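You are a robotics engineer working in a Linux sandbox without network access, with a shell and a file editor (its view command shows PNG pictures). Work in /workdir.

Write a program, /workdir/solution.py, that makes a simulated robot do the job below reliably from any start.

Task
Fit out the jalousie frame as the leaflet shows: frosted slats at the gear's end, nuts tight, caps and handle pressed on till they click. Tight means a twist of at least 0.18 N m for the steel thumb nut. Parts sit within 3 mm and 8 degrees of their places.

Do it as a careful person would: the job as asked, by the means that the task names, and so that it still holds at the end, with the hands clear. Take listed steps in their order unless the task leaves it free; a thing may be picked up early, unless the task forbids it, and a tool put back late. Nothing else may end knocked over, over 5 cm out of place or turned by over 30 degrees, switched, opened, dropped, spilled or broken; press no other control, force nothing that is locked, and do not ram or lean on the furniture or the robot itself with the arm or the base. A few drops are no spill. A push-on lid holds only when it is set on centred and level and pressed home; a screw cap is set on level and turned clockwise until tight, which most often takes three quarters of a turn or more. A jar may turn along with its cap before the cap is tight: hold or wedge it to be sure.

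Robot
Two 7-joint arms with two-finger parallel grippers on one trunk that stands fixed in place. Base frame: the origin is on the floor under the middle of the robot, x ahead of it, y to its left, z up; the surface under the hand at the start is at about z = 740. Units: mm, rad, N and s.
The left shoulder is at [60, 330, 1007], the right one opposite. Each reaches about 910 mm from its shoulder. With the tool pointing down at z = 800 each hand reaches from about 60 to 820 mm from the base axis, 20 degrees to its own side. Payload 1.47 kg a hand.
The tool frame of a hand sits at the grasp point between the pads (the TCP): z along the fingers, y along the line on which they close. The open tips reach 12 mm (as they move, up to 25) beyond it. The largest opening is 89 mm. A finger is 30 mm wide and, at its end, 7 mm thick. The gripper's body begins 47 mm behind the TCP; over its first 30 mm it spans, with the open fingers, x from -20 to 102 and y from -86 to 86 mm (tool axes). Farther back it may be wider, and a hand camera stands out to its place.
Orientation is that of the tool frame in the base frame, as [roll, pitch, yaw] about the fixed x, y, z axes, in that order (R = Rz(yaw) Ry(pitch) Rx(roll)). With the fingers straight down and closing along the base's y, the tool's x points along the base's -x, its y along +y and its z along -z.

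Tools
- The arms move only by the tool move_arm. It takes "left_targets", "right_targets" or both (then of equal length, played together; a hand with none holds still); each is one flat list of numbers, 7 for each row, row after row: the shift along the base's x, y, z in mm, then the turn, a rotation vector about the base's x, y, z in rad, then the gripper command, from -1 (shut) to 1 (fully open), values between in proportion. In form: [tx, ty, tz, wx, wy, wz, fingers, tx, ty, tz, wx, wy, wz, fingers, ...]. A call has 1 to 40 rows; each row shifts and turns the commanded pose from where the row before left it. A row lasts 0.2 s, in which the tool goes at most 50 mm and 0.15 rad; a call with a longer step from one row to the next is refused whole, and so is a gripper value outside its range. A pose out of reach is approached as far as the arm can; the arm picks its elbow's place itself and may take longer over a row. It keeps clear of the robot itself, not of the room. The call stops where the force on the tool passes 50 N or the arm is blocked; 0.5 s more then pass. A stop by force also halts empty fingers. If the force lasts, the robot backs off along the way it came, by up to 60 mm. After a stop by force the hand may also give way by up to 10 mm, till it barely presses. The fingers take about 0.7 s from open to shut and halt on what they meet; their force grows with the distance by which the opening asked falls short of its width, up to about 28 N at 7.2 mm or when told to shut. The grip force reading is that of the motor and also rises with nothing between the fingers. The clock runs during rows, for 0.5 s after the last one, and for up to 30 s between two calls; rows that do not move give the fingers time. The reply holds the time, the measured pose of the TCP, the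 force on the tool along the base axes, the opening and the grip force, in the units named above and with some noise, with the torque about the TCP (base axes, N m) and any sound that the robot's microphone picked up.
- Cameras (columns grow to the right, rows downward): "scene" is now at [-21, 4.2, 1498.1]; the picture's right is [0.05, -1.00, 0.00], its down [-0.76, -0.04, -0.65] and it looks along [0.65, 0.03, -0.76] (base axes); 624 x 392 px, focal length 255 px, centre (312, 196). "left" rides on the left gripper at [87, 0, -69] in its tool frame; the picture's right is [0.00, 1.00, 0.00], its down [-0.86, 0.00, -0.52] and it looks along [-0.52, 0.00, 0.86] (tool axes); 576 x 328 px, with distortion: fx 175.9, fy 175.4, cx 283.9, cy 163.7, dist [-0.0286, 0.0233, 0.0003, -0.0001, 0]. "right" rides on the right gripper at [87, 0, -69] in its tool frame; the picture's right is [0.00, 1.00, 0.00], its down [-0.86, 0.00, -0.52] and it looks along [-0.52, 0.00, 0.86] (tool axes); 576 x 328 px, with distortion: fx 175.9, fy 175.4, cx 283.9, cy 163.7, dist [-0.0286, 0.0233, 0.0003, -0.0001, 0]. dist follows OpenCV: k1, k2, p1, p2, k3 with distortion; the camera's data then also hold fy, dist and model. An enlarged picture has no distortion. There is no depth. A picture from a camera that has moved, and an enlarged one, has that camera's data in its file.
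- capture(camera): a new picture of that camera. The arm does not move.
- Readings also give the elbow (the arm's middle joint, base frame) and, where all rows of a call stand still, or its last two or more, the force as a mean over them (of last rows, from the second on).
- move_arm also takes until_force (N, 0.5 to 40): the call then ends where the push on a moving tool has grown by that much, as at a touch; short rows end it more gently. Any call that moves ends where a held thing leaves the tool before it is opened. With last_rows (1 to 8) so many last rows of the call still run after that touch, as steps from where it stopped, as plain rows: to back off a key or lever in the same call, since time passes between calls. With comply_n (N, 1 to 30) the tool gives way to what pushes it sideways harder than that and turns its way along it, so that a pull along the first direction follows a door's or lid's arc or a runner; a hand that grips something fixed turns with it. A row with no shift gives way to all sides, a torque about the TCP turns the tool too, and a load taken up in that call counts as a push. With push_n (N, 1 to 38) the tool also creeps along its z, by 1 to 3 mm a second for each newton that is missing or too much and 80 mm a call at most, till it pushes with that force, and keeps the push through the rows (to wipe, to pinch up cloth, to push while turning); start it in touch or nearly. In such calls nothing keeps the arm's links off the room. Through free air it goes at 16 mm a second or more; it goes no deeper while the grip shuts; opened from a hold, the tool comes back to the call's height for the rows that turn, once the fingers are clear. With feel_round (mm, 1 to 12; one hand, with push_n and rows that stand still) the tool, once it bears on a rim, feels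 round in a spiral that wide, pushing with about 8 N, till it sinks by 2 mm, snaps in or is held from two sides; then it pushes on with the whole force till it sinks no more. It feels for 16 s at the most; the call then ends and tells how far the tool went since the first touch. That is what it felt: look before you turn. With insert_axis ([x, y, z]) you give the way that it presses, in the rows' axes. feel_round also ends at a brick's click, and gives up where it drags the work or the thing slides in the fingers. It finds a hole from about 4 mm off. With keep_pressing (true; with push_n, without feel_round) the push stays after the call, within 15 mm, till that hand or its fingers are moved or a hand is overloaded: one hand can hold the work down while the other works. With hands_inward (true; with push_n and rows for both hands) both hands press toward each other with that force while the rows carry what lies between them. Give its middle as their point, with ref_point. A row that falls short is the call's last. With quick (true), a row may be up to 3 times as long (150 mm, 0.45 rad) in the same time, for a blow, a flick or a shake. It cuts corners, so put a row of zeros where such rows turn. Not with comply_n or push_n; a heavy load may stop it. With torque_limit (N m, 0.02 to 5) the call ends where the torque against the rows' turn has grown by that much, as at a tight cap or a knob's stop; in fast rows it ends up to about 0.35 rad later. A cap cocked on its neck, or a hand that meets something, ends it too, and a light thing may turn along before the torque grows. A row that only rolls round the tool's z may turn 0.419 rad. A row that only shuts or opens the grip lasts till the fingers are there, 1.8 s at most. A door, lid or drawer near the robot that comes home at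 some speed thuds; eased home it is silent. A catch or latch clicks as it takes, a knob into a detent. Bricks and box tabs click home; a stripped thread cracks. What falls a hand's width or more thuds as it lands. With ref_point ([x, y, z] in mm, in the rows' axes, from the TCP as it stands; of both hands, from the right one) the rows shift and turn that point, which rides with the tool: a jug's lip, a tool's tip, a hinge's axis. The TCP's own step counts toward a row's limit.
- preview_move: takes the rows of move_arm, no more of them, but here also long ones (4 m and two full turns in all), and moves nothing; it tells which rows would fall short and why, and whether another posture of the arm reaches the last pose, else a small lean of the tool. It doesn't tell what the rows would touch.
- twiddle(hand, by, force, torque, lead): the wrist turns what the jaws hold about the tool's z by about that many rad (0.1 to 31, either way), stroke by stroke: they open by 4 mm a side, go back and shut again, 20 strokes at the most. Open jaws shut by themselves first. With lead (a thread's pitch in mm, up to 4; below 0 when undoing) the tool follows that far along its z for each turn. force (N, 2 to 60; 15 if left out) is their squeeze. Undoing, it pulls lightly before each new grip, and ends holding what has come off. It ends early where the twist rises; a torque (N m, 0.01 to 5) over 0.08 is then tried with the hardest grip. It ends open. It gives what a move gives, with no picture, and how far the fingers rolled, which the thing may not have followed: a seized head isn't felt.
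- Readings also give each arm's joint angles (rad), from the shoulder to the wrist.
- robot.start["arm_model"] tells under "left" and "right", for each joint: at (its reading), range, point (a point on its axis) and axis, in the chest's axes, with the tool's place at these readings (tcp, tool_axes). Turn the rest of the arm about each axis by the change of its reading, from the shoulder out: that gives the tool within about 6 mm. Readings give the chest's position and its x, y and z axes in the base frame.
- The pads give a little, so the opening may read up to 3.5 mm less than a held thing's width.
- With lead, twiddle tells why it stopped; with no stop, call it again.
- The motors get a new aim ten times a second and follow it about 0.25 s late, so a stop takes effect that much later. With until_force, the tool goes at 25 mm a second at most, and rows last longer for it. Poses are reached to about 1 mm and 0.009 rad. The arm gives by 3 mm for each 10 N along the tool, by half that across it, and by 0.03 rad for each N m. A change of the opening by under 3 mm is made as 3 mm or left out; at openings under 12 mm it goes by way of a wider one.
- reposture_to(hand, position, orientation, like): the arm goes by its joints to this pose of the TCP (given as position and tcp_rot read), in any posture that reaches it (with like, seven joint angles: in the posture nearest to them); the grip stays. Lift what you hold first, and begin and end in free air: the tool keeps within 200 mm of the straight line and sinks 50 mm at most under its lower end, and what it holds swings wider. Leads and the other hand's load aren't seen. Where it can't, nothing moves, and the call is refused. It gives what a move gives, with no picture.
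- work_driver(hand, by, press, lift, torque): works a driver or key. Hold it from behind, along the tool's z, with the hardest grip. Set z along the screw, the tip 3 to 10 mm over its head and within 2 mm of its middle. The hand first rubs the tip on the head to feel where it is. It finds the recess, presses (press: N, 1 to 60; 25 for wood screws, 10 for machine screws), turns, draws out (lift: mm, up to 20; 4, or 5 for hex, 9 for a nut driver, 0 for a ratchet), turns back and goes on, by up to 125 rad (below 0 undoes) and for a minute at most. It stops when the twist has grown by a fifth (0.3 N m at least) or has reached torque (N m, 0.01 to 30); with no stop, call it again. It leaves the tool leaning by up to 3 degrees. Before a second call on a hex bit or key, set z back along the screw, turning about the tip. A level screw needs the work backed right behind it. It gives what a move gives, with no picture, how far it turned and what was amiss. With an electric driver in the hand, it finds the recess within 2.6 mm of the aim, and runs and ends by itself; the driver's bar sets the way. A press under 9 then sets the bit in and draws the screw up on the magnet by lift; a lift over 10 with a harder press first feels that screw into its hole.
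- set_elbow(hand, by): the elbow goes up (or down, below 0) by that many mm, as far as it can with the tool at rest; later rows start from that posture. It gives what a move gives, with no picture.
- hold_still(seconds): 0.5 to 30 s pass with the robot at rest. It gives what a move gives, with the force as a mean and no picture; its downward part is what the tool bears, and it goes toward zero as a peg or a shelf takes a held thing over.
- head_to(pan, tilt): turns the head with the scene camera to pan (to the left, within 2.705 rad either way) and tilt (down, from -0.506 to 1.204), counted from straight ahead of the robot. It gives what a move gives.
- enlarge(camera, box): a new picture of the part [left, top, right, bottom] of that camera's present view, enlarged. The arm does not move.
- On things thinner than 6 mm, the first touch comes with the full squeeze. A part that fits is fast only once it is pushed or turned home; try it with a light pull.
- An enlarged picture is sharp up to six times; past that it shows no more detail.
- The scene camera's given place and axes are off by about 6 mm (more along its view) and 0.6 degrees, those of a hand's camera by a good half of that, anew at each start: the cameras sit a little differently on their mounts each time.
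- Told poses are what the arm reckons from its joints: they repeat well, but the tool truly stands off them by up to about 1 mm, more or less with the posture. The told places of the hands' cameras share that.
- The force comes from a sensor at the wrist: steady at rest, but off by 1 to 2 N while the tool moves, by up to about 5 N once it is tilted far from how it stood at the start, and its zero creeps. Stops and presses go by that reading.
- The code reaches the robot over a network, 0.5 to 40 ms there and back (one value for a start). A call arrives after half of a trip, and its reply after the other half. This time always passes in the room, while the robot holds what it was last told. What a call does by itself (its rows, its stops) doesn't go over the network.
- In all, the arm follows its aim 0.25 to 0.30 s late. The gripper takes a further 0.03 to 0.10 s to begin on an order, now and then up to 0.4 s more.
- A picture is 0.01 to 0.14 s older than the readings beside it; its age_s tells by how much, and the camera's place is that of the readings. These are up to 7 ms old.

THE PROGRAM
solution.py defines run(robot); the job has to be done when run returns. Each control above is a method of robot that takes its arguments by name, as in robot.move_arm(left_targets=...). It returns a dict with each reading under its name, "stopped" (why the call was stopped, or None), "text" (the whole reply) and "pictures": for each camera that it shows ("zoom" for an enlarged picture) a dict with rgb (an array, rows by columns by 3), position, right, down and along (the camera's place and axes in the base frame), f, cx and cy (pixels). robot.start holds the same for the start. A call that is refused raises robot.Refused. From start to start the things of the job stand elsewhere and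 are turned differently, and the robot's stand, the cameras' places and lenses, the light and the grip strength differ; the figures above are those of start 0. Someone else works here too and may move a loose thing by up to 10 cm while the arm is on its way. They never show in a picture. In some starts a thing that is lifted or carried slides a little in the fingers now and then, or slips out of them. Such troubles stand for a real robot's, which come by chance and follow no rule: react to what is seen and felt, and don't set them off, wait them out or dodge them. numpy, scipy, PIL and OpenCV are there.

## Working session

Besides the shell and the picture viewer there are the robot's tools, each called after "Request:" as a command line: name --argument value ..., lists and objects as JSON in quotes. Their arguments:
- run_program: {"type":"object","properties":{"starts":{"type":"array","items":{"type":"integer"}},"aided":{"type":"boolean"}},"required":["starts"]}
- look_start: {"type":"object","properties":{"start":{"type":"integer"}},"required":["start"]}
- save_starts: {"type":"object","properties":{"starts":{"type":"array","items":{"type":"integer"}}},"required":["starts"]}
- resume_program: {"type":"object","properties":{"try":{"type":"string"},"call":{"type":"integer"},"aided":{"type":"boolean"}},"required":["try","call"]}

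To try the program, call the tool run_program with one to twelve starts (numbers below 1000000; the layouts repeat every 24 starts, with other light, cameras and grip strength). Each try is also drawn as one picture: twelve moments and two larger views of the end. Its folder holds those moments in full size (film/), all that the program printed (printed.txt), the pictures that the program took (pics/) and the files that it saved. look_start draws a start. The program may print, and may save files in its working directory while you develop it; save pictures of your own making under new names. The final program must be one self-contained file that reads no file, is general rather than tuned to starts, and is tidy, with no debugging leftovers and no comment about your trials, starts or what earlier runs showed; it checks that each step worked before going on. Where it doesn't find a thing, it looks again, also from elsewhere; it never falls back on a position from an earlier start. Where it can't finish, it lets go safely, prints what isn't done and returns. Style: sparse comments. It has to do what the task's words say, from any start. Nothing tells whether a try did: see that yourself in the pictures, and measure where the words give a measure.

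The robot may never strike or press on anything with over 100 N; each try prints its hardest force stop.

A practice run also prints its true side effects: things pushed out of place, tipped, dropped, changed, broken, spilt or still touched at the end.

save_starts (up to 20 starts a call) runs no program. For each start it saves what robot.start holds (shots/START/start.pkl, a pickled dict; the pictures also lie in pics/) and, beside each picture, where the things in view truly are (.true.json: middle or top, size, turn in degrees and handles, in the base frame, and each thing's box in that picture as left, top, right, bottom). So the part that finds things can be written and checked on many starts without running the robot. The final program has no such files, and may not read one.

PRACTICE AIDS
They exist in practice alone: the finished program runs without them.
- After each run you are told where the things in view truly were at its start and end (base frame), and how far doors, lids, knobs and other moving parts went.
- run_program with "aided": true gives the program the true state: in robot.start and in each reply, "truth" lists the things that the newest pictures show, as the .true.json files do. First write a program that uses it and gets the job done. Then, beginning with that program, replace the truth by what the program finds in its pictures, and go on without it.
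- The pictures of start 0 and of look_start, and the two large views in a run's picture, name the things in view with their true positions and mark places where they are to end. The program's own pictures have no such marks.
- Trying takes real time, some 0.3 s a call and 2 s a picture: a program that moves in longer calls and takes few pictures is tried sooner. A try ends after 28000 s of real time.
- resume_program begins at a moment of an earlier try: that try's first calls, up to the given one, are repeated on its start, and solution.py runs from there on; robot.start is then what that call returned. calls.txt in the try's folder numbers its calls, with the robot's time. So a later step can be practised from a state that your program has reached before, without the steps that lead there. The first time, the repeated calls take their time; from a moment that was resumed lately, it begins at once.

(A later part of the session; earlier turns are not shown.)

Request:
run_program --starts '[100,126,104,105,112,115]'

```text
start 100: the program ran to its end; ended at 1795 s after 913 calls; force stops 0; side effects: none; picture: runs/031_start100/film.png
truly, at the start (base frame, mm): frosted glass slat middle [635.0, 335.0, 789.0], turned -80.0 degrees; frosted glass slat middle [734.0, 352.0, 789.0], turned -80.0 degrees; green glass slat middle [586.0, 327.0, 789.0], turned -80.0 degrees; green glass slat middle [685.0, 344.0, 789.0], turned -80.0 degrees; link bar middle [685.0, -322.0, 760.0], turned -86.0 degrees; link bar middle [685.0, -369.0, 760.0], turned -90.0 degrees; worm spindle middle [613.0, -284.0, 751.0], turned -2.0 degrees; gear housing middle [913.0, -404.0, 753.0], turned -7.0 degrees; keeper cap middle [607.0, -420.0, 758.0], turned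 -90.0 degrees; keeper cap middle [490.0, -436.0, 749.0], turned -5.0 degrees; keeper cap middle [549.0, -526.0, 749.0], turned 102.0 degrees; keeper cap middle [427.0, -376.0, 749.0], turned 179.0 degrees; steel thumb nut middle [650.0, -420.0, 765.0], turned -90.0 degrees; steel thumb nut middle [641.0, -515.0, 751.0], turned -1.0 degrees; tee handle middle [677.0, -568.0, 750.0], turned 175.0 degrees
truly, at the end (base frame, mm): frosted glass slat middle [565.0, -25.0, 791.0], turned -90.0 degrees; frosted glass slat middle [625.0, -26.0, 791.0], turned -90.0 degrees; green glass slat middle [684.0, -25.0, 791.0], turned 90.0 degrees; green glass slat middle [744.0, -26.0, 791.0], turned 90.0 degrees; link bar middle [656.0, -170.0, 784.0], turned -90.0 degrees; link bar middle [654.0, 119.0, 784.0], turned 90.0 degrees; worm spindle middle [570.0, -225.0, 776.0], turned 165.0 degrees; gear housing middle [570.0, -225.0, 773.0], turned 90.0 degrees; keeper cap middle [745.0, -170.0, 798.0], turned 16.0 degrees; keeper cap middle [565.0, -170.0, 798.0], turned 115.0 degrees; keeper cap middle [745.0, 120.0, 798.0], turned 146.0 degrees; keeper cap middle [565.0, 120.0, 798.0], turned -21.0 degrees; steel thumb nut middle [610.0, -225.0, 781.0], turned -40.0 degrees; steel thumb nut middle [530.0, -225.0, 781.0], turned 122.0 degrees; tee handle middle [570.0, -225.0, 806.0], turned 90.0 degrees
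Trying again: the cap has slipped.
Trying again: the cap is not where it was.
The jalousie is fitted out.

start 126: the program ran to its end; ended at 1772 s after 851 calls; force stops 0; side effects: none; picture: runs/031_start126/film.png
truly, at the start (base frame, mm): frosted glass slat middle [644.0, 335.0, 789.0], turned -78.0 degrees; frosted glass slat middle [742.0, 356.0, 789.0], turned -78.0 degrees; green glass slat middle [595.0, 324.0, 789.0], turned -78.0 degrees; green glass slat middle [693.0, 345.0, 789.0], turned -78.0 degrees; link bar middle [685.0, -267.0, 760.0], turned -90.0 degrees; link bar middle [685.0, -319.0, 760.0], turned -90.0 degrees; worm spindle middle [520.0, -240.0, 749.0], turned -172.0 degrees; gear housing middle [830.0, -515.0, 753.0], turned -152.0 degrees; keeper cap middle [607.0, -370.0, 758.0], turned -90.0 degrees; keeper cap middle [419.0, -310.0, 749.0], turned -28.0 degrees; keeper cap middle [576.0, -425.0, 758.0], turned 83.0 degrees; keeper cap middle [516.0, -397.0, 749.0], turned 118.0 degrees; steel thumb nut middle [649.0, -390.0, 761.0], turned 65.0 degrees; steel thumb nut middle [631.0, -500.0, 751.0], turned 176.0 degrees; tee handle middle [745.0, -494.0, 750.0], turned -166.0 degrees; slat holder middle [668.0, 340.0, 761.0], turned -78.0 degrees
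truly, at the end (base frame, mm): frosted glass slat middle [564.0, 25.0, 791.0], turned -90.0 degrees; frosted glass slat middle [624.0, 25.0, 791.0], turned -90.0 degrees; green glass slat middle [685.0, 25.0, 791.0], turned 90.0 degrees; green glass slat middle [745.0, 24.0, 791.0], turned 90.0 degrees; link bar middle [656.0, -121.0, 784.0], turned -90.0 degrees; link bar middle [654.0, 169.0, 784.0], turned 90.0 degrees; worm spindle middle [570.0, -175.0, 776.0], turned 29.0 degrees; gear housing middle [571.0, -175.0, 773.0], turned -90.0 degrees; keeper cap middle [745.0, -120.0, 798.0], turned -30.0 degrees; keeper cap middle [565.0, -120.0, 798.0], turned 32.0 degrees; keeper cap middle [565.0, 170.0, 798.0], turned 173.0 degrees; keeper cap middle [745.0, 170.0, 798.0], turned -120.0 degrees; steel thumb nut middle [610.0, -175.0, 781.0], turned -144.0 degrees; steel thumb nut middle [530.0, -175.0, 781.0], turned 71.0 degrees; tee handle middle [570.0, -175.0, 806.0], turned 90.0 degrees
The jalousie is fitted out.

start 104: the program ran to its end; ended at 1689 s after 850 calls; force stops 0; side effects: none; picture: runs/031_start104/film.png
truly, at the start (base frame, mm): frosted glass slat middle [686.0, 413.0, 789.0], turned -82.0 degrees; frosted glass slat middle [785.0, 428.0, 789.0], turned -82.0 degrees; green glass slat middle [637.0, 406.0, 789.0], turned -82.0 degrees; green glass slat middle [736.0, 421.0, 789.0], turned -82.0 degrees; link bar middle [685.0, -217.0, 760.0], turned -90.0 degrees; link bar middle [685.0, -269.0, 760.0], turned -90.0 degrees; worm spindle middle [502.0, -250.0, 768.0], turned -45.0 degrees; gear housing middle [681.0, -142.0, 753.0], turned 23.0 degrees; keeper cap middle [575.0, -326.0, 758.0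], turned -113.0 degrees; keeper cap middle [399.0, -272.0, 749.0], turned -60.0 degrees; keeper cap middle [662.0, -453.0, 749.0], turned 155.0 degrees; keeper cap middle [364.0, -338.0, 749.0], turned -89.0 degrees; steel thumb nut middle [650.0, -320.0, 765.0], turned -90.0 degrees; steel thumb nut middle [651.0, -421.0, 751.0], turned -74.0 degrees; tee handle middle [699.0, -352.0, 759.0], turned 155.0 degrees; fittings board middle [685.0, -295.0, 751.0], turned -90.0 degrees
truly, at the end (base frame, mm): frosted glass slat middle [564.0, 75.0, 791.0], turned -90.0 degrees; frosted glass slat middle [625.0, 74.0, 791.0], turned 90.0 degrees; green glass slat middle [685.0, 75.0, 791.0], turned -90.0 degrees; green glass slat middle [745.0, 74.0, 791.0], turned -90.0 degrees; link bar middle [655.0, -70.0, 784.0], turned -90.0 degrees; link bar middle [655.0, 220.0, 784.0], turned 90.0 degrees; worm spindle middle [570.0, -125.0, 776.0], turned 45.0 degrees; gear housing middle [570.0, -125.0, 773.0], turned -90.0 degrees; keeper cap middle [565.0, 220.0, 798.0], turned -112.0 degrees; keeper cap middle [565.0, -70.0, 798.0], turned 18.0 degrees; keeper cap middle [745.0, -70.0, 798.0], turned 139.0 degrees; steel thumb nut middle [610.0, -125.0, 781.0], turned -86.0 degrees; steel thumb nut middle [530.0, -125.0, 781.0], turned -116.0 degrees; tee handle middle [570.0, -125.0, 806.0], turned 90.0 degrees
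Trying again: the bar has slipped.
Trying again: the handle has slipped.
The jalousie is fitted out.

start 105: the program ran to its end; ended at 1773 s after 818 calls; force stops 0; side effects: none; picture: runs/031_start105/film.png
truly, at the start (base frame, mm): frosted glass slat middle [609.0, 312.0, 789.0], turned -111.0 degrees; frosted glass slat middle [702.0, 276.0, 789.0], turned -111.0 degrees; green glass slat middle [562.0, 330.0, 789.0], turned -111.0 degrees; green glass slat middle [656.0, 294.0, 789.0], turned -111.0 degrees; link bar middle [685.0, -317.0, 760.0], turned -90.0 degrees; link bar middle [685.0, -369.0, 760.0], turned -90.0 degrees; worm spindle middle [880.0, -330.0, 768.0], turned 12.0 degrees; gear housing middle [750.0, -420.0, 762.0], turned -90.0 degrees; keeper cap middle [607.0, -420.0, 758.0], turned -90.0 degrees; keeper cap middle [466.0, -371.0, 749.0], turned 95.0 degrees; keeper cap middle [607.0, -470.0, 758.0], turned -90.0 degrees; keeper cap middle [556.0, -568.0, 749.0], turned 37.0 degrees; steel thumb nut middle [650.0, -420.0, 765.0], turned -90.0 degrees; steel thumb nut middle [678.0, -524.0, 751.0], turned -39.0 degrees; tee handle middle [682.0, -596.0, 750.0], turned -41.0 degrees; fittings board middle [685.0, -395.0, 751.0], turned -90.0 degrees
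truly, at the end (base frame, mm): frosted glass slat middle [625.0, -26.0, 791.0], turned 90.0 degrees; frosted glass slat middle [564.0, -25.0, 791.0], turned 90.0 degrees; green glass slat middle [745.0, -24.0, 791.0], turned 90.0 degrees; green glass slat middle [685.0, -24.0, 791.0], turned -90.0 degrees; link bar middle [655.0, -170.0, 784.0], turned -90.0 degrees; link bar middle [656.0, 120.0, 784.0], turned 90.0 degrees; worm spindle middle [569.0, -225.0, 776.0], turned 26.0 degrees; gear housing middle [569.0, -225.0, 773.0], turned -89.0 degrees; keeper cap middle [745.0, -170.0, 798.0], turned -30.0 degrees; keeper cap middle [565.0, -170.0, 798.0], turned 155.0 degrees; keeper cap middle [745.0, 120.0, 798.0], turned 15.0 degrees; keeper cap middle [565.0, 120.0, 798.0], turned 82.0 degrees; steel thumb nut middle [610.0, -225.0, 781.0], turned -176.0 degrees; steel thumb nut middle [530.0, -225.0, 781.0], turned 152.0 degrees; tee handle middle [570.0, -225.0, 806.0], turned 90.0 degrees
The jalousie is fitted out.

start 112: the program ran to its end; ended at 1761 s after 880 calls; force stops 0; side effects: none; picture: runs/031_start112/film.png
truly, at the start (base frame, mm): frosted glass slat middle [656.0, 400.0, 789.0], turned -59.0 degrees; frosted glass slat middle [741.0, 452.0, 789.0], turned -59.0 degrees; green glass slat middle [613.0, 374.0, 789.0], turned -59.0 degrees; green glass slat middle [698.0, 426.0, 789.0], turned -59.0 degrees; link bar middle [685.0, -217.0, 760.0], turned -90.0 degrees; link bar middle [685.0, -269.0, 760.0], turned -90.0 degrees; worm spindle middle [698.0, 20.0, 768.0], turned 142.0 degrees; gear housing middle [730.0, -141.0, 753.0], turned -73.0 degrees; keeper cap middle [602.0, -335.0, 758.0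], turned 7.0 degrees; keeper cap middle [448.0, -269.0, 749.0], turned 151.0 degrees; keeper cap middle [608.0, -394.0, 758.0], turned 149.0 degrees; keeper cap middle [518.0, -380.0, 749.0], turned -151.0 degrees; steel thumb nut middle [650.0, -320.0, 765.0], turned -90.0 degrees; steel thumb nut middle [587.0, -441.0, 751.0], turned 68.0 degrees; tee handle middle [649.0, -496.0, 750.0], turned -170.0 degrees
truly, at the end (base frame, mm): frosted glass slat middle [565.0, 74.0, 791.0], turned -90.0 degrees; frosted glass slat middle [625.0, 75.0, 791.0], turned 90.0 degrees; green glass slat middle [686.0, 74.0, 791.0], turned -90.0 degrees; green glass slat middle [746.0, 75.0, 791.0], turned -90.0 degrees; link bar middle [656.0, -70.0, 784.0], turned -90.0 degrees; link bar middle [655.0, 219.0, 784.0], turned 90.0 degrees; worm spindle middle [570.0, -125.0, 776.0], turned 115.0 degrees; gear housing middle [570.0, -125.0, 773.0], turned -90.0 degrees; keeper cap middle [745.0, -70.0, 798.0], turned 97.0 degrees; keeper cap middle [565.0, -70.0, 798.0], turned -134.0 degrees; keeper cap middle [565.0, 220.0, 798.0], turned -93.0 degrees; steel thumb nut middle [610.0, -125.0, 781.0], turned -178.0 degrees; steel thumb nut middle [530.0, -125.0, 781.0], turned -149.0 degrees; tee handle middle [570.0, -125.0, 806.0], turned 90.0 degrees
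Trying again: the spindle has slipped.
Trying again: the cap has moved.
Trying again: the cap is not where it was.
The jalousie is fitted out.

start 115: the program ran to its end; ended at 1957 s after 994 calls; force stops 0; side effects: none; picture: runs/031_start115/film.png
truly, at the start (base frame, mm): frosted glass slat middle [597.0, 424.0, 789.0], turned -88.0 degrees; frosted glass slat middle [697.0, 428.0, 789.0], turned -88.0 degrees; green glass slat middle [547.0, 423.0, 789.0], turned -88.0 degrees; green glass slat middle [647.0, 426.0, 789.0], turned -88.0 degrees; link bar middle [730.0, -201.0, 760.0], turned -88.0 degrees; link bar middle [732.0, -253.0, 760.0], turned -88.0 degrees; worm spindle middle [647.0, -426.0, 768.0], turned 146.0 degrees; gear housing middle [434.0, -60.0, 753.0], turned -124.0 degrees; keeper cap middle [656.0, -307.0, 758.0], turned -88.0 degrees; keeper cap middle [565.0, -280.0, 749.0], turned -170.0 degrees; keeper cap middle [602.0, -334.0, 758.0], turned 50.0 degrees; keeper cap middle [474.0, -241.0, 749.0], turned 112.0 degrees; steel thumb nut middle [699.0, -306.0, 765.0], turned -88.0 degrees; steel thumb nut middle [701.0, -355.0, 765.0], turned -88.0 degrees; tee handle middle [757.0, -439.0, 750.0], turned 180.0 degrees; slat holder middle [622.0, 425.0, 761.0], turned -88.0 degrees
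truly, at the end (base frame, mm): frosted glass slat middle [615.0, 74.0, 791.0], turned 90.0 degrees; frosted glass slat middle [675.0, 76.0, 791.0], turned 90.0 degrees; green glass slat middle [795.0, 75.0, 791.0], turned 90.0 degrees; green glass slat middle [735.0, 74.0, 791.0], turned 90.0 degrees; link bar middle [706.0, -70.0, 784.0], turned -90.0 degrees; link bar middle [706.0, 220.0, 784.0], turned -90.0 degrees; worm spindle middle [647.0, -426.0, 768.0], turned 146.0 degrees; gear housing middle [434.0, -60.0, 753.0], turned -124.0 degrees; keeper cap middle [540.0, -485.0, 747.0], turned 176.0 degrees; keeper cap middle [565.0, -280.0, 749.0], turned -170.0 degrees; keeper cap middle [602.0, -334.0, 758.0], turned 50.0 degrees; keeper cap middle [474.0, -241.0, 749.0], turned 112.0 degrees; steel thumb nut middle [699.0, -306.0, 765.0], turned -88.0 degrees; steel thumb nut middle [701.0, -355.0, 765.0], turned -88.0 degrees; tee handle middle [757.0, -439.0, 750.0], turned 180.0 degrees
Trying again: the bar has moved.
Trying again: the bar is not where it was.
Trying again: the cap is not where it was.
Trying again: the cap is not where it was.
Trying again: the cap is not where it was.
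Trying again: the cap is not where it was.
Trying again: the cap is not where it was.
Trying again: the cap is not where it was.
Trying again: the cap is not where it was.
Trying again: the cap is not where it was.
Trying again: the cap is not where it was.
Trying again: the cap is not where it was.
Trying again: the cap is not where it was.
Stopped: the cap could not be fitted. Not done: cap, cap, cap, cap, spindle, housing, nut, nut, handle.
```

```bash
cd /workdir && cat dev/lg.sh && grep -n "=====" runs/031_start115/printed.txt | head -20; W=200 dev/lg.sh 031_start115 | sed -n '/===== right cap/,$p' | head -150
```

```text
#!/bin/bash
# compact log view
grep -v identify /workdir/runs/$1/log.txt | grep -v "^      " | sed -E 's/ cpu +[0-9]+\]/]/; s/ +/ /g; s/([0-9]\.[0-9]{2})[0-9]+/\1/g' | cut -c1-${W:-170}
[ 595.9 330] ===== right cap 90.0 -145.0
[ 606.8 339] examine cap 0.38 [ 564.48 -280.62 749. ] [-1.81 -0.48 0. ] 180.0
Trying again: the cap is not where it was.
[ 615.9 356] survey 
[ 653.0 363] examine cap 0.52 [ 565.23 -279.15 746.65] [-1.06 0.98 -2.35] 179.7
[ 662.4 371] examine handle 0.7 [ 757.15 -438.98 749.65] [-1.48 3.58 0. ] 112.0
[ 673.9 379] examine cap 0.31 [ 602.32 -333.4 757.76] [-1.21 1.05 -0. ] 0.0
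Trying again: the cap is not where it was.
[ 681.5 396] survey 
[ 719.0 403] examine cap 0.54 [ 602.49 -333.13 755.67] [-1.03 1.33 -2.09] 179.7
[ 731.1 411] examine handle 0.7 [ 757.06 -438.93 749.65] [-1.68 3.61 0. ] 112.0
[ 743.2 419] examine cap 0.36 [ 474.15 -242.19 749. ] [-1.42 -0.75 0. ] 180.0
Trying again: the cap is not where it was.
[ 752.6 436] survey 
[ 790.8 443] examine handle 0.7 [ 757.08 -438.86 749.65] [-1.6 3.67 0. ] 112.0
[ 802.0 451] examine cap 0.42 [ 473.92 -240.63 749. ] [-1.7 0.84 -0. ] 180.0
[ 814.3 459] examine cap 0.34 [ 656.3 -306.88 757.76] [0.36 0.39 0. ] 0.0
Trying again: the cap is not where it was.
[ 822.7 476] survey 
[ 861.1 483] examine cap 0.41 [ 655.88 -306.58 757.76] [-1.66 1.43 -0. ] 180.0
[ 872.3 491] examine handle 0.7 [ 757.08 -438.93 749.65] [-2.07 3.63 0. ] 112.0
[ 882.2 499] examine cap 0.35 [ 655.77 -306.59 757.76] [-0.11 -0.01 -0. ] 180.0
[ 882.2 499] plan cap right stage cost 7.8 leans 60/5 w 15 slack 26/11 [-11. 0. 21.08] [0. 0. 1.] [ 544.93 -496.74 769.37] [ 0. 0.09 -1. ]
[ 907.8 504] hover 0.64 [ 0.38 -0.47 -0.04] [ 0.01 -0.03 0. ]
[ 914.1 508] grip 14.8 15 [ 0.33 -0.27 0.62] [ 0. -0.3 -0.1]
[ 916.5 510] load 0.2
[ 924.3 516] held 0.55 [-0.13 1.03 -0.34] 0.8 14.8
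[ 928.9 518] set down [0.54 0.41 0.4 ]
[ 941.6 530] examine cap 0.31 [ 546.25 -486.61 747.5 ] [ 0.8 -2.2 -2.68] 90.0
Trying again: the cap is not where it was.
[ 953.2 547] survey 
[ 990.3 554] examine cap 0.33 [ 546.28 -486.25 747.44] [-1.79 4.45 -0.06] 90.0
[1002.7 562] examine handle 0.7 [ 757.13 -438.89 749.65] [-2.1 3.65 -0. ] 112.0
[1002.7 562] survey 
[1020.2 570] examine cap 0.45 [ 546.24 -488.67 747.44] [-1.83 2.02 -0.06] 90.0
[1031.7 578] examine cap 0.53 [ 546.3 -488.67 747.44] [ 0.06 0. -0. ] 90.0
[1063.3 583] press [ 0. 0. -1.] [ 0.97 -0.26 0. ] 436.01
[1070.0 585] nudge [-0.92 0.38 0. ] [-28.2 11.3 0. ] [-0.1 -0.1 -0.4]
[1080.9 595] examine cap 0.34 [ 546.26 -486.55 747.5 ] [19.7 -5.79 0.06] 90.0
[1116.4 600] press [ 0. 0. -1.] [ 0.97 -0.26 0. ] 435.33
[1123.2 602] nudge [-0.92 0.38 0. ] [-28. 11.2 0.3] [-0.1 0.2 -0.1]
[1134.1 612] examine cap 0.37 [ 546.02 -485.07 747.5 ] [19.36 -6.36 -0.21] 90.0
[1171.0 617] press [ 0. 0. -1.] [ 0.97 -0.26 0. ] 434.65
[1177.6 619] nudge [-0.92 0.38 0. ] [-27.1 11.6 -0.7] [ 0.1 0.1 -0.5]
[1188.5 629] examine cap 0.4 [ 540.13 -483.28 747.43] [13.08 -6.33 0.42] 90.0
[1226.6 634] press [ 0. 0. -1.] [ 0.97 -0.26 0. ] 428.50
[1233.1 636] nudge [-0.92 0.38 0. ] [-27. 10.6 0.3] [-0.2 0.2 -0.5]
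[1244.2 646] examine cap 0.31 [ 540.13 -483.15 747.5 ] [18.9 -7.29 -0.14] 90.0
Trying again: the cap is not where it was.
[1256.2 663] survey 
[1296.9 672] examine cap 0.48 [ 540.13 -485.37 747.5 ] [-1.29 2.14 -0. ] 90.0
[1312.3 682] examine cap 0.51 [ 540.11 -485.43 747.5 ] [-0.03 -0.06 0. ] 90.0
[1348.1 687] press [ 0. 0. -1.] [ 0.97 -0.26 0. ] 429.13
[1354.9 689] nudge [-0.92 0.38 0. ] [-28. 11.5 -0.2] [ 0. 0.6 -0.3]
[1365.9 699] examine cap 0.29 [ 540.01 -483.56 747.5 ] [19.51 -6.18 0.14] 90.0
Trying again: the cap is not where it was.
[1378.6 716] survey 
[1397.7 725] examine cap 0.47 [ 540.1 -485.35 747.5 ] [-1.59 2.14 0. ] 90.0
[1413.3 735] examine cap 0.38 [ 540. -485.4 747.5] [-0.09 -0.06 -0. ] 90.0
[1450.0 740] press [ 0. 0. -1.] [ 0.97 -0.26 0. ] 429.03
[1456.5 742] nudge [-0.92 0.38 0. ] [-27.8 11.7 0.2] [ 0. 0.4 -0.3]
[1468.2 752] examine cap 0.28 [ 540.03 -483.34 747.5 ] [19.49 -6.13 -0.14] 90.0
Trying again: the cap is not where it was.
[1482.2 769] survey 
[1500.8 778] examine cap 0.45 [ 540.1 -485.18 747.5 ] [-1.32 2.28 -0. ] 90.0
[1516.2 788] examine cap 0.48 [ 540.05 -485.4 747.5 ] [-0.04 -0.22 0. ] 90.0
[1549.0 793] press [ 0. 0. -1.] [ 0.97 -0.26 0. ] 429.08
[1555.7 795] nudge [-0.92 0.38 0. ] [-27.8 11.7 -0.2] [ 0.2 0.7 -0.2]
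[1566.6 805] examine cap 0.31 [ 540.15 -483.29 747.5 ] [19.55 -6.08 0.14] 90.0
Trying again: the cap is not where it was.
[1577.8 822] survey 
[1595.9 831] examine cap 0.55 [ 540.25 -485.24 747.5 ] [-1.51 2.21 -0. ] 90.0
[1610.8 841] examine cap 0.51 [ 540.12 -485.36 747.44] [-0.13 -0.12 -0.06] 90.0
[1648.4 846] press [ 0. 0. -1.] [ 0.97 -0.26 0. ] 429.12
[1655.0 848] nudge [-0.92 0.38 0. ] [-27.5 12. -0.1] [ 0.1 0.7 -0.3]
[1665.8 858] examine cap 0.28 [ 540.19 -482.98 747.5 ] [19.32 -6.02 0.13] 90.0
Trying again: the cap is not where it was.
[1677.8 875] survey 
[1696.6 884] examine cap 0.46 [ 540.17 -485.3 747.5 ] [-1.57 2.14 0. ] 90.0
[1712.2 894] examine cap 0.5 [ 540.04 -485.35 747.5 ] [-0.13 -0.05 0. ] 90.0
[1747.1 899] press [ 0. 0. -1.] [ 0.97 -0.26 0. ] 429.05
[1753.9 901] nudge [-0.92 0.38 0. ] [-27.7 11. 0. ] [ 0.2 0.4 -0.1]
[1764.8 911] examine cap 0.31 [ 540.23 -482.92 747.5 ] [19.58 -5.27 -0. ] 90.0
Trying again: the cap is not where it was.
[1774.4 928] survey 
[1792.8 937] examine cap 0.58 [ 540.2 -485.24 747.5 ] [-1.56 2.19 0. ] 90.0
[1808.1 947] examine cap 0.43 [ 540.2 -485.22 747.43] [-0. 0.01 -0.07] 90.0
[1843.1 952] press [ 0. 0. -1.] [ 0.97 -0.26 0. ] 429.15
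[1849.8 954] nudge [-0.92 0.38 0. ] [-27.7 11.4 0.1] [ 0.2 0.5 -0.2]
[1860.7 964] examine cap 0.34 [ 540.05 -482.96 747.5 ] [19.24 -5.71 -0. ] 90.0
[1896.7 969] press [ 0. 0. -1.] [ 0.97 -0.26 0. ] 428.33
[1903.5 971] nudge [-0.92 0.38 0. ] [-27.6 11.7 0. ] [ 0.4 0.6 -0.2]
[1914.4 981] examine cap 0.34 [ 540.16 -482.97 747.5 ] [19.43 -8.2 -0. ] 90.0
[1946.2 986] press [ 0. 0. -1.] [ 0.97 -0.26 0. ] 428.43
[1952.8 988] nudge [-0.92 0.38 0. ] [-27.3 11. 0. ] [ 0.2 0.9 -0.1]
Stopped: the cap could not be fitted. Not done: cap, cap, cap, cap, spindle, housing, nut, nut, handle.
```

View /workdir/runs/031_start115/film.png

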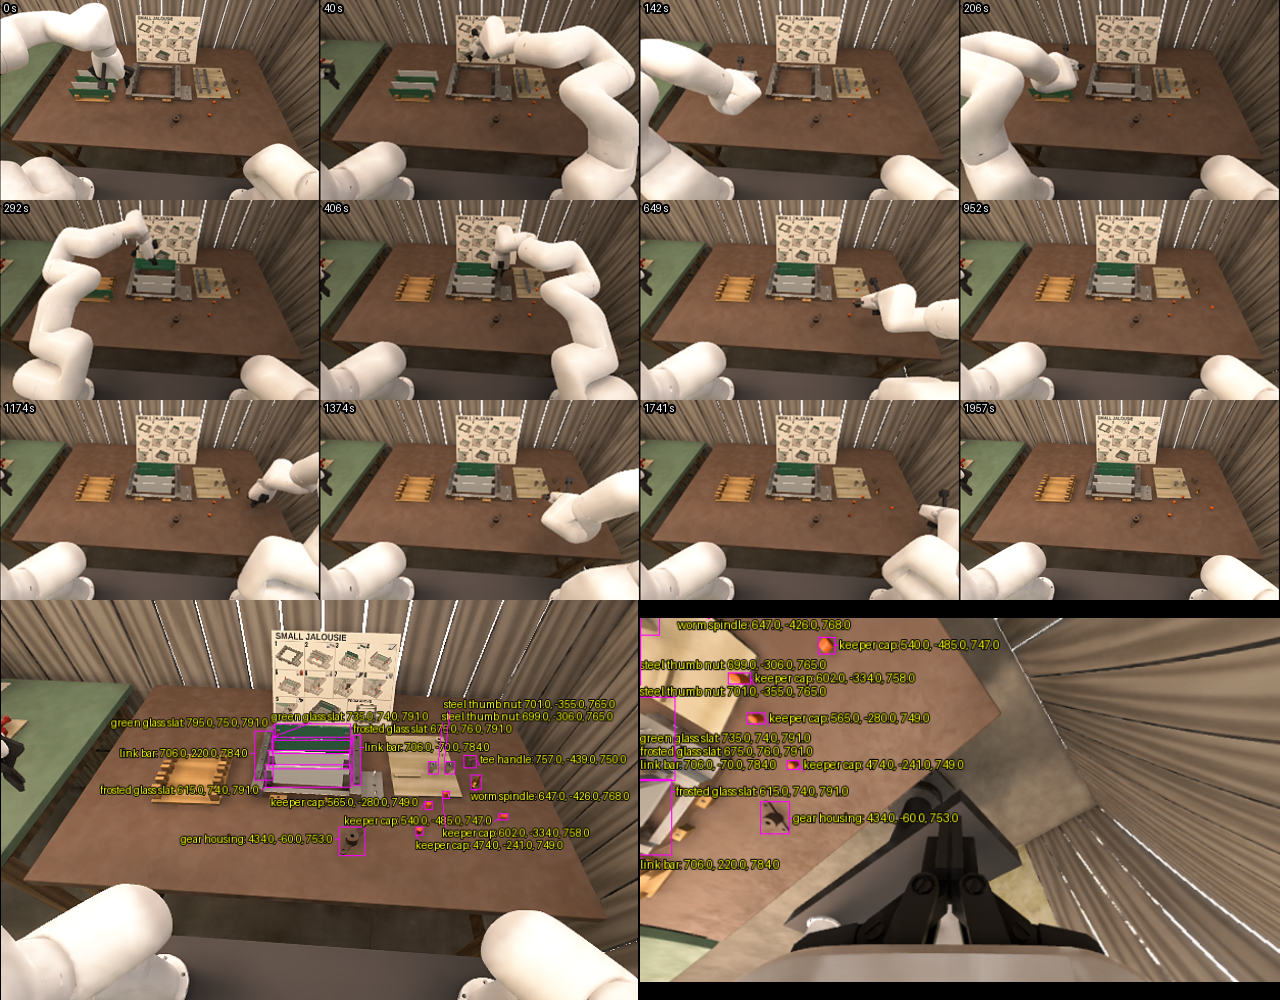

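```bash
cd /workdir && cat dev/t_v.py dev/h_log.py; ls runs/031_start115 | grep "^d" | head -80; head -60 runs/031_start115/log.txt | cut -c1-200
```

```text
from rec import *
a=[]
for f in sys.argv[1:]:
    job,ph,d=undump(glob.glob('/workdir/runs/'+f+'*')[0]); a+=[overlay(p,[(FINE[d['kind']],d['Y' if 'Y' in d else 'X'])],1) for p in ph]
grid(a,2)


import time, builtins
np.set_printoptions(precision=2,suppress=True,linewidth=200)
LOG=open('log.txt','w')
def print(*a,**k):
    builtins.print(*a,file=LOG,flush=True); builtins.print(*a,**k)
def note(self,*a): builtins.print('[%6.1f %3d cpu %3.0f]'%(self.readings['t'],NCALL[0],time.process_time()),*a,file=LOG,flush=True)
Link.note=note
Scene.note=lambda self,*a: self.link.note(*a)
_call=Link.call
NCALL=[0]
def call(self,name,**a):
    try: r=_call(self,name,**a)
    except Trouble as e:
        self.note('    < REFUSED',e); raise
    NCALL[0]+=1
    if (r['stopped'] and 'as much as was asked' not in r['stopped']) or 'out of reach' in r['text'] or 'heard' in r['text']:
        self.note('    <',name,{k:v for k,v in a.items() if 'targets' not in k and k not in('like','position','orientation','insert_axis')},'|',' / '.join(l for l in r['text'].splitlines() if not l.startswith(('left_','right_','chest','head pan','left joints','right joints','t:')))[:500])
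    return r
Link.call=call
import pickle
def _ph(p): return dict(png=cv2.imencode('.png',p.rgb)[1],f=p.f,centre=p.centre,told=p.told,error=p.lens.error.copy(),grey=p.lens.grey,blockers=[(s.boxes,s.rods,X) for s,X in p.blockers])
def dump(self,tag,photos,**k):
    pickle.dump(dict(k,photos=[_ph(p) for p in photos],fix={n:v[1] for n,v in self.fixtures.items()},parts=[(p.kind,p.X,p.score,p.frosted,p.fitted) for p in self.parts],frames=[a.frame for a in self.arms]),open('d%04d_%s_%s.pkl'%(NCALL[0],tag,k.get('kind')),'wb'))
Scene.dump=dump
d0058_examine_handle.pkl
d0066_examine_slat.pkl
d0069_hover_slat.pkl
d0081_held_slat.pkl
d0089_check_slat.pkl
d0096_examine_slat.pkl
d0101_hover_slat.pkl
d0113_held_slat.pkl
d0121_check_slat.pkl
d0128_examine_slat.pkl
d0131_hover_slat.pkl
d0144_held_slat.pkl
d0152_check_slat.pkl
d0159_examine_slat.pkl
d0162_hover_slat.pkl
d0176_held_slat.pkl
d0184_check_slat.pkl
d0191_examine_bar.pkl
d0195_hover_bar.pkl
d0207_held_bar.pkl
d0214_check_bar.pkl
d0222_examine_bar.pkl
d0228_examine_bar.pkl
d0232_hover_bar.pkl
d0244_held_bar.pkl
d0259_examine_bar.pkl
d0264_hover_bar.pkl
d0272_examine_bar.pkl
d0297_examine_handle.pkl
d0306_examine_bar.pkl
d0311_hover_bar.pkl
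d0323_held_bar.pkl
d0330_check_bar.pkl
d0339_examine_cap.pkl
d0363_examine_cap.pkl
d0371_examine_handle.pkl
d0379_examine_cap.pkl
d0403_examine_cap.pkl
d0411_examine_handle.pkl
d0419_examine_cap.pkl
d0443_examine_handle.pkl
d0451_examine_cap.pkl
d0459_examine_cap.pkl
d0483_examine_cap.pkl
d0491_examine_handle.pkl
d0499_examine_cap.pkl
d0504_hover_cap.pkl
d0516_held_cap.pkl
d0530_examine_cap.pkl
d0554_examine_cap.pkl
d0562_examine_handle.pkl
d0570_examine_cap.pkl
d0578_examine_cap.pkl
d0595_examine_cap.pkl
d0612_examine_cap.pkl
d0629_examine_cap.pkl
d0646_examine_cap.pkl
d0672_examine_cap.pkl
d0682_examine_cap.pkl
d0699_examine_cap.pkl
d0725_examine_cap.pkl
d0735_examine_cap.pkl
d0752_examine_cap.pkl
d0778_examine_cap.pkl
d0788_examine_cap.pkl
d0805_examine_cap.pkl
d0831_examine_cap.pkl
d0841_examine_cap.pkl
d0858_examine_cap.pkl
d0884_examine_cap.pkl
d0894_examine_cap.pkl
d0911_examine_cap.pkl
d0937_examine_cap.pkl
d0947_examine_cap.pkl
d0964_examine_cap.pkl
d0981_examine_cap.pkl
[  34.2  19 cpu   2] calibrate left 0.716554121800317 [704.85  75.47 740.04] [-2.13  0.34  3.81 -0.01 -0.    0.01] [199.5 183.5 167.5]
[  61.3  35 cpu   3] calibrate right 0.7317786323742677 [705.15  75.09 740.  ] [ 2.73  4.27  2.28 -0.   -0.   -0.  ] [257. 256. 255.]
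[  65.6  49 cpu  12] fixture board 0.76 [ 733.69 -279.41  740.06] 2.3320686495370855
[  65.6  49 cpu  28] fixture rack 0.76 [621.77 424.91 739.81] 1.7696552655193472
[  65.6  51 cpu  30]   identify slat 0.75 0.75 [546.99 422.55 789.31] 0 False False
[  65.6  51 cpu  31]   identify slat 0.8 0.8 [597.01 424.35 789.31] 0 True False
[  65.6  51 cpu  32]   identify slat 0.74 0.74 [646.49 425.87 789.31] 0 False False
[  65.6  51 cpu  34]   identify slat 0.8 0.8 [696.49 427.09 789.31] 0 True False
[  65.6  51 cpu  35]   identify bar 0.64 0.64 [ 732.82 -253.42  760.56] 0 False False
[  65.6  51 cpu  36]   identify bar 0.71 0.71 [ 730.53 -201.28  760.56] 0 False False
[  65.6  51 cpu  39]   identify cap 0.61 0.61 [ 603.53 -334.46  757.76] 0 False False
[  65.6  51 cpu  39]   identify housing 0.16 0.16 [ 613.38 -382.42  762.33] 3 False False
[  65.6  51 cpu  40]   identify nut 0.26 0.23 [ 598.23 -345.32  761.9 ] 96 False True
[  65.6  51 cpu  41]   identify handle 0.24 0.24 [ 597.6  -329.86  755.01] 173 False True
[  65.6  51 cpu  41]   identify cap 0.66 0.66 [ 566.29 -280.15  749.  ] 0 False False
[  65.6  51 cpu  42]   identify housing 0.06 0.06 [ 598.13 -303.54  762.29] 9 False False
[  65.6  51 cpu  43]   identify handle 0.23 0.23 [ 577.79 -286.    756.  ] 0 False False
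[  65.6  51 cpu  43]   identify housing 0.09 0.09 [ 816.59 -186.64  762.3 ] 5 False True
[  65.6  51 cpu  44]   identify nut 0.31 0.2 [ 829.74 -188.61  759.91] 76 False True
[  65.6  51 cpu  45]   identify handle 0.06 0.06 [ 828.3  -189.3   756.91] 92 False True
[  65.6  51 cpu  45]   identify housing 0.08 0.08 [ 628.58 -165.97  753.52] 2 False False
[  65.6  51 cpu  46]   identify nut 0.38 0.23 [ 593.21 -197.63  761.65] 103 False False
[  65.6  51 cpu  47]   identify handle 0.09 0.09 [ 618.68 -193.14  749.65] 112 False False
[  65.6  51 cpu  48]   identify cap 0.66 0.66 [ 475.57 -241.44  749.  ] 0 False False
[  65.6  51 cpu  48]   identify housing 0.14 0.14 [ 512.85 -265.43  753.5 ] 0 False True
[  65.6  51 cpu  49]   identify handle 0.18 0.18 [ 464.4 -236.3  755.1] 180 False True
[  65.6  51 cpu  49]   identify housing 0.05 0.05 [ 611.84 -194.54  762.28] 8 False True
[  65.6  51 cpu  50]   identify nut 0.38 0.23 [ 593.08 -197.63  761.73] 103 False False
[  65.6  51 cpu  51]   identify handle 0.05 0.05 [ 616.67 -198.36  756.9 ] 99 False False
[  65.6  51 cpu  52]   identify housing 0.09 0.09 [ 630.18 -164.78  753.51] 3 False False
[  65.6  51 cpu  53]   identify nut 0.37 0.23 [ 593.39 -197.6   761.49] 103 False True
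[  65.6  51 cpu  53]   identify handle 0.07 0.07 [ 627.08 -165.86  747.99] 92 False False
[  65.6  51 cpu  54]   identify housing 0.11 0.11 [ 818.57 -369.79  762.26] 0 False False
[  65.6  51 cpu  55]   identify nut 0.29 0.2 [ 829.37 -349.39  762.94] 60 False False
[  65.6  51 cpu  56]   identify handle 0.16 0.16 [ 848.6  -358.79  758.4 ] 119 False False
[  65.6  51 cpu  56]   identify cap 0.63 0.63 [ 655.94 -307.27  757.76] 180 False False
[  65.6  51 cpu  56]   identify housing 0.03 0.03 [ 686.11 -333.55  762.26] 0 False True
[  65.6  51 cpu  57]   identify nut 0.32 0.37 [ 642.5  -300.96  764.76] 180 False True
[  65.6  51 cpu  58]   identify handle 0.07 0.07 [ 665.52 -311.72  756.75] 92 False True
[  65.6  51 cpu  58]   identify housing 0.12 0.12 [ 607.76 -382.84  762.32] 7 False False
[  65.6  51 cpu  59]   identify nut 0.29 0.2 [ 603.67 -359.04  762.91] 117 False False
[  65.6  51 cpu  60]   identify handle 0.09 0.09 [ 613.92 -375.45  765.36] 22 False False
[  65.6  51 cpu  60]   identify housing 0.58 0.58 [434.2  -59.27 753.5 ] 0 False False
[  65.6  51 cpu  61]   identify nut 0.21 0.2 [456.02 -79.22 751.15] 76 False True
[  65.6  51 cpu  62]   identify handle 0.32 0.32 [439.09 -61.01 747.99] 92 False True
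[  65.6  51 cpu  63]   identify nut 0.28 0.2 [ 834.1  -349.15  762.96] 60 False True
[  65.6  51 cpu  64]   identify handle 0.1 0.1 [ 847.32 -358.1   759.62] 110 False False
[  65.6  51 cpu  65]   identify nut 0.31 0.23 [ 831.06 -349.16  766.81] 67 False False
[  65.6  51 cpu  66]   identify handle 0.14 0.14 [ 823.43 -340.56  763.98] 172 False True
[  65.6  51 cpu  67]   identify nut 0.6 0.69 [ 700.54 -306.21  764.76] 0 False False
[  65.6  51 cpu  69]   identify nut 0.31 0.2 [ 831.77 -187.19  759.95] 82 False True
[  65.6  51 cpu  71]   identify handle 0.04 0.04 [ 809.36 -189.49  759.94] 99 False True
[  65.6  51 cpu  72]   identify nut 0.5 0.58 [ 710.36 -359.06  768.43] 49 False False
[  65.6  51 cpu  73]   identify handle 0.11 0.11 [ 717.78 -367.61  756.09] 80 False False
[  65.6  51 cpu  74]   identify handle 0.5 0.5 [ 758.58 -442.59  749.65] 112 False False
[  65.6  51 cpu  76]   identify handle 0.48 0.48 [ 759.1  -442.55  749.65] 112 False True
[  65.6  51 cpu  77]   identify handle 0.19 0.17 [ 852.35 -354.07  753.89] 82 False False
[  65.6  51 cpu  78]   identify handle 0.28 0.28 [820.17 -90.9  795.9 ] 10 False False
[  65.6  51 cpu  80]   identify handle 0.48 0.48 [ 759.18 -442.6   749.65] 112 False True
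[  65.6  51 cpu  81]   identify handle 0.02 0.02 [653.3  -65.93 789.56] 85 False False
```

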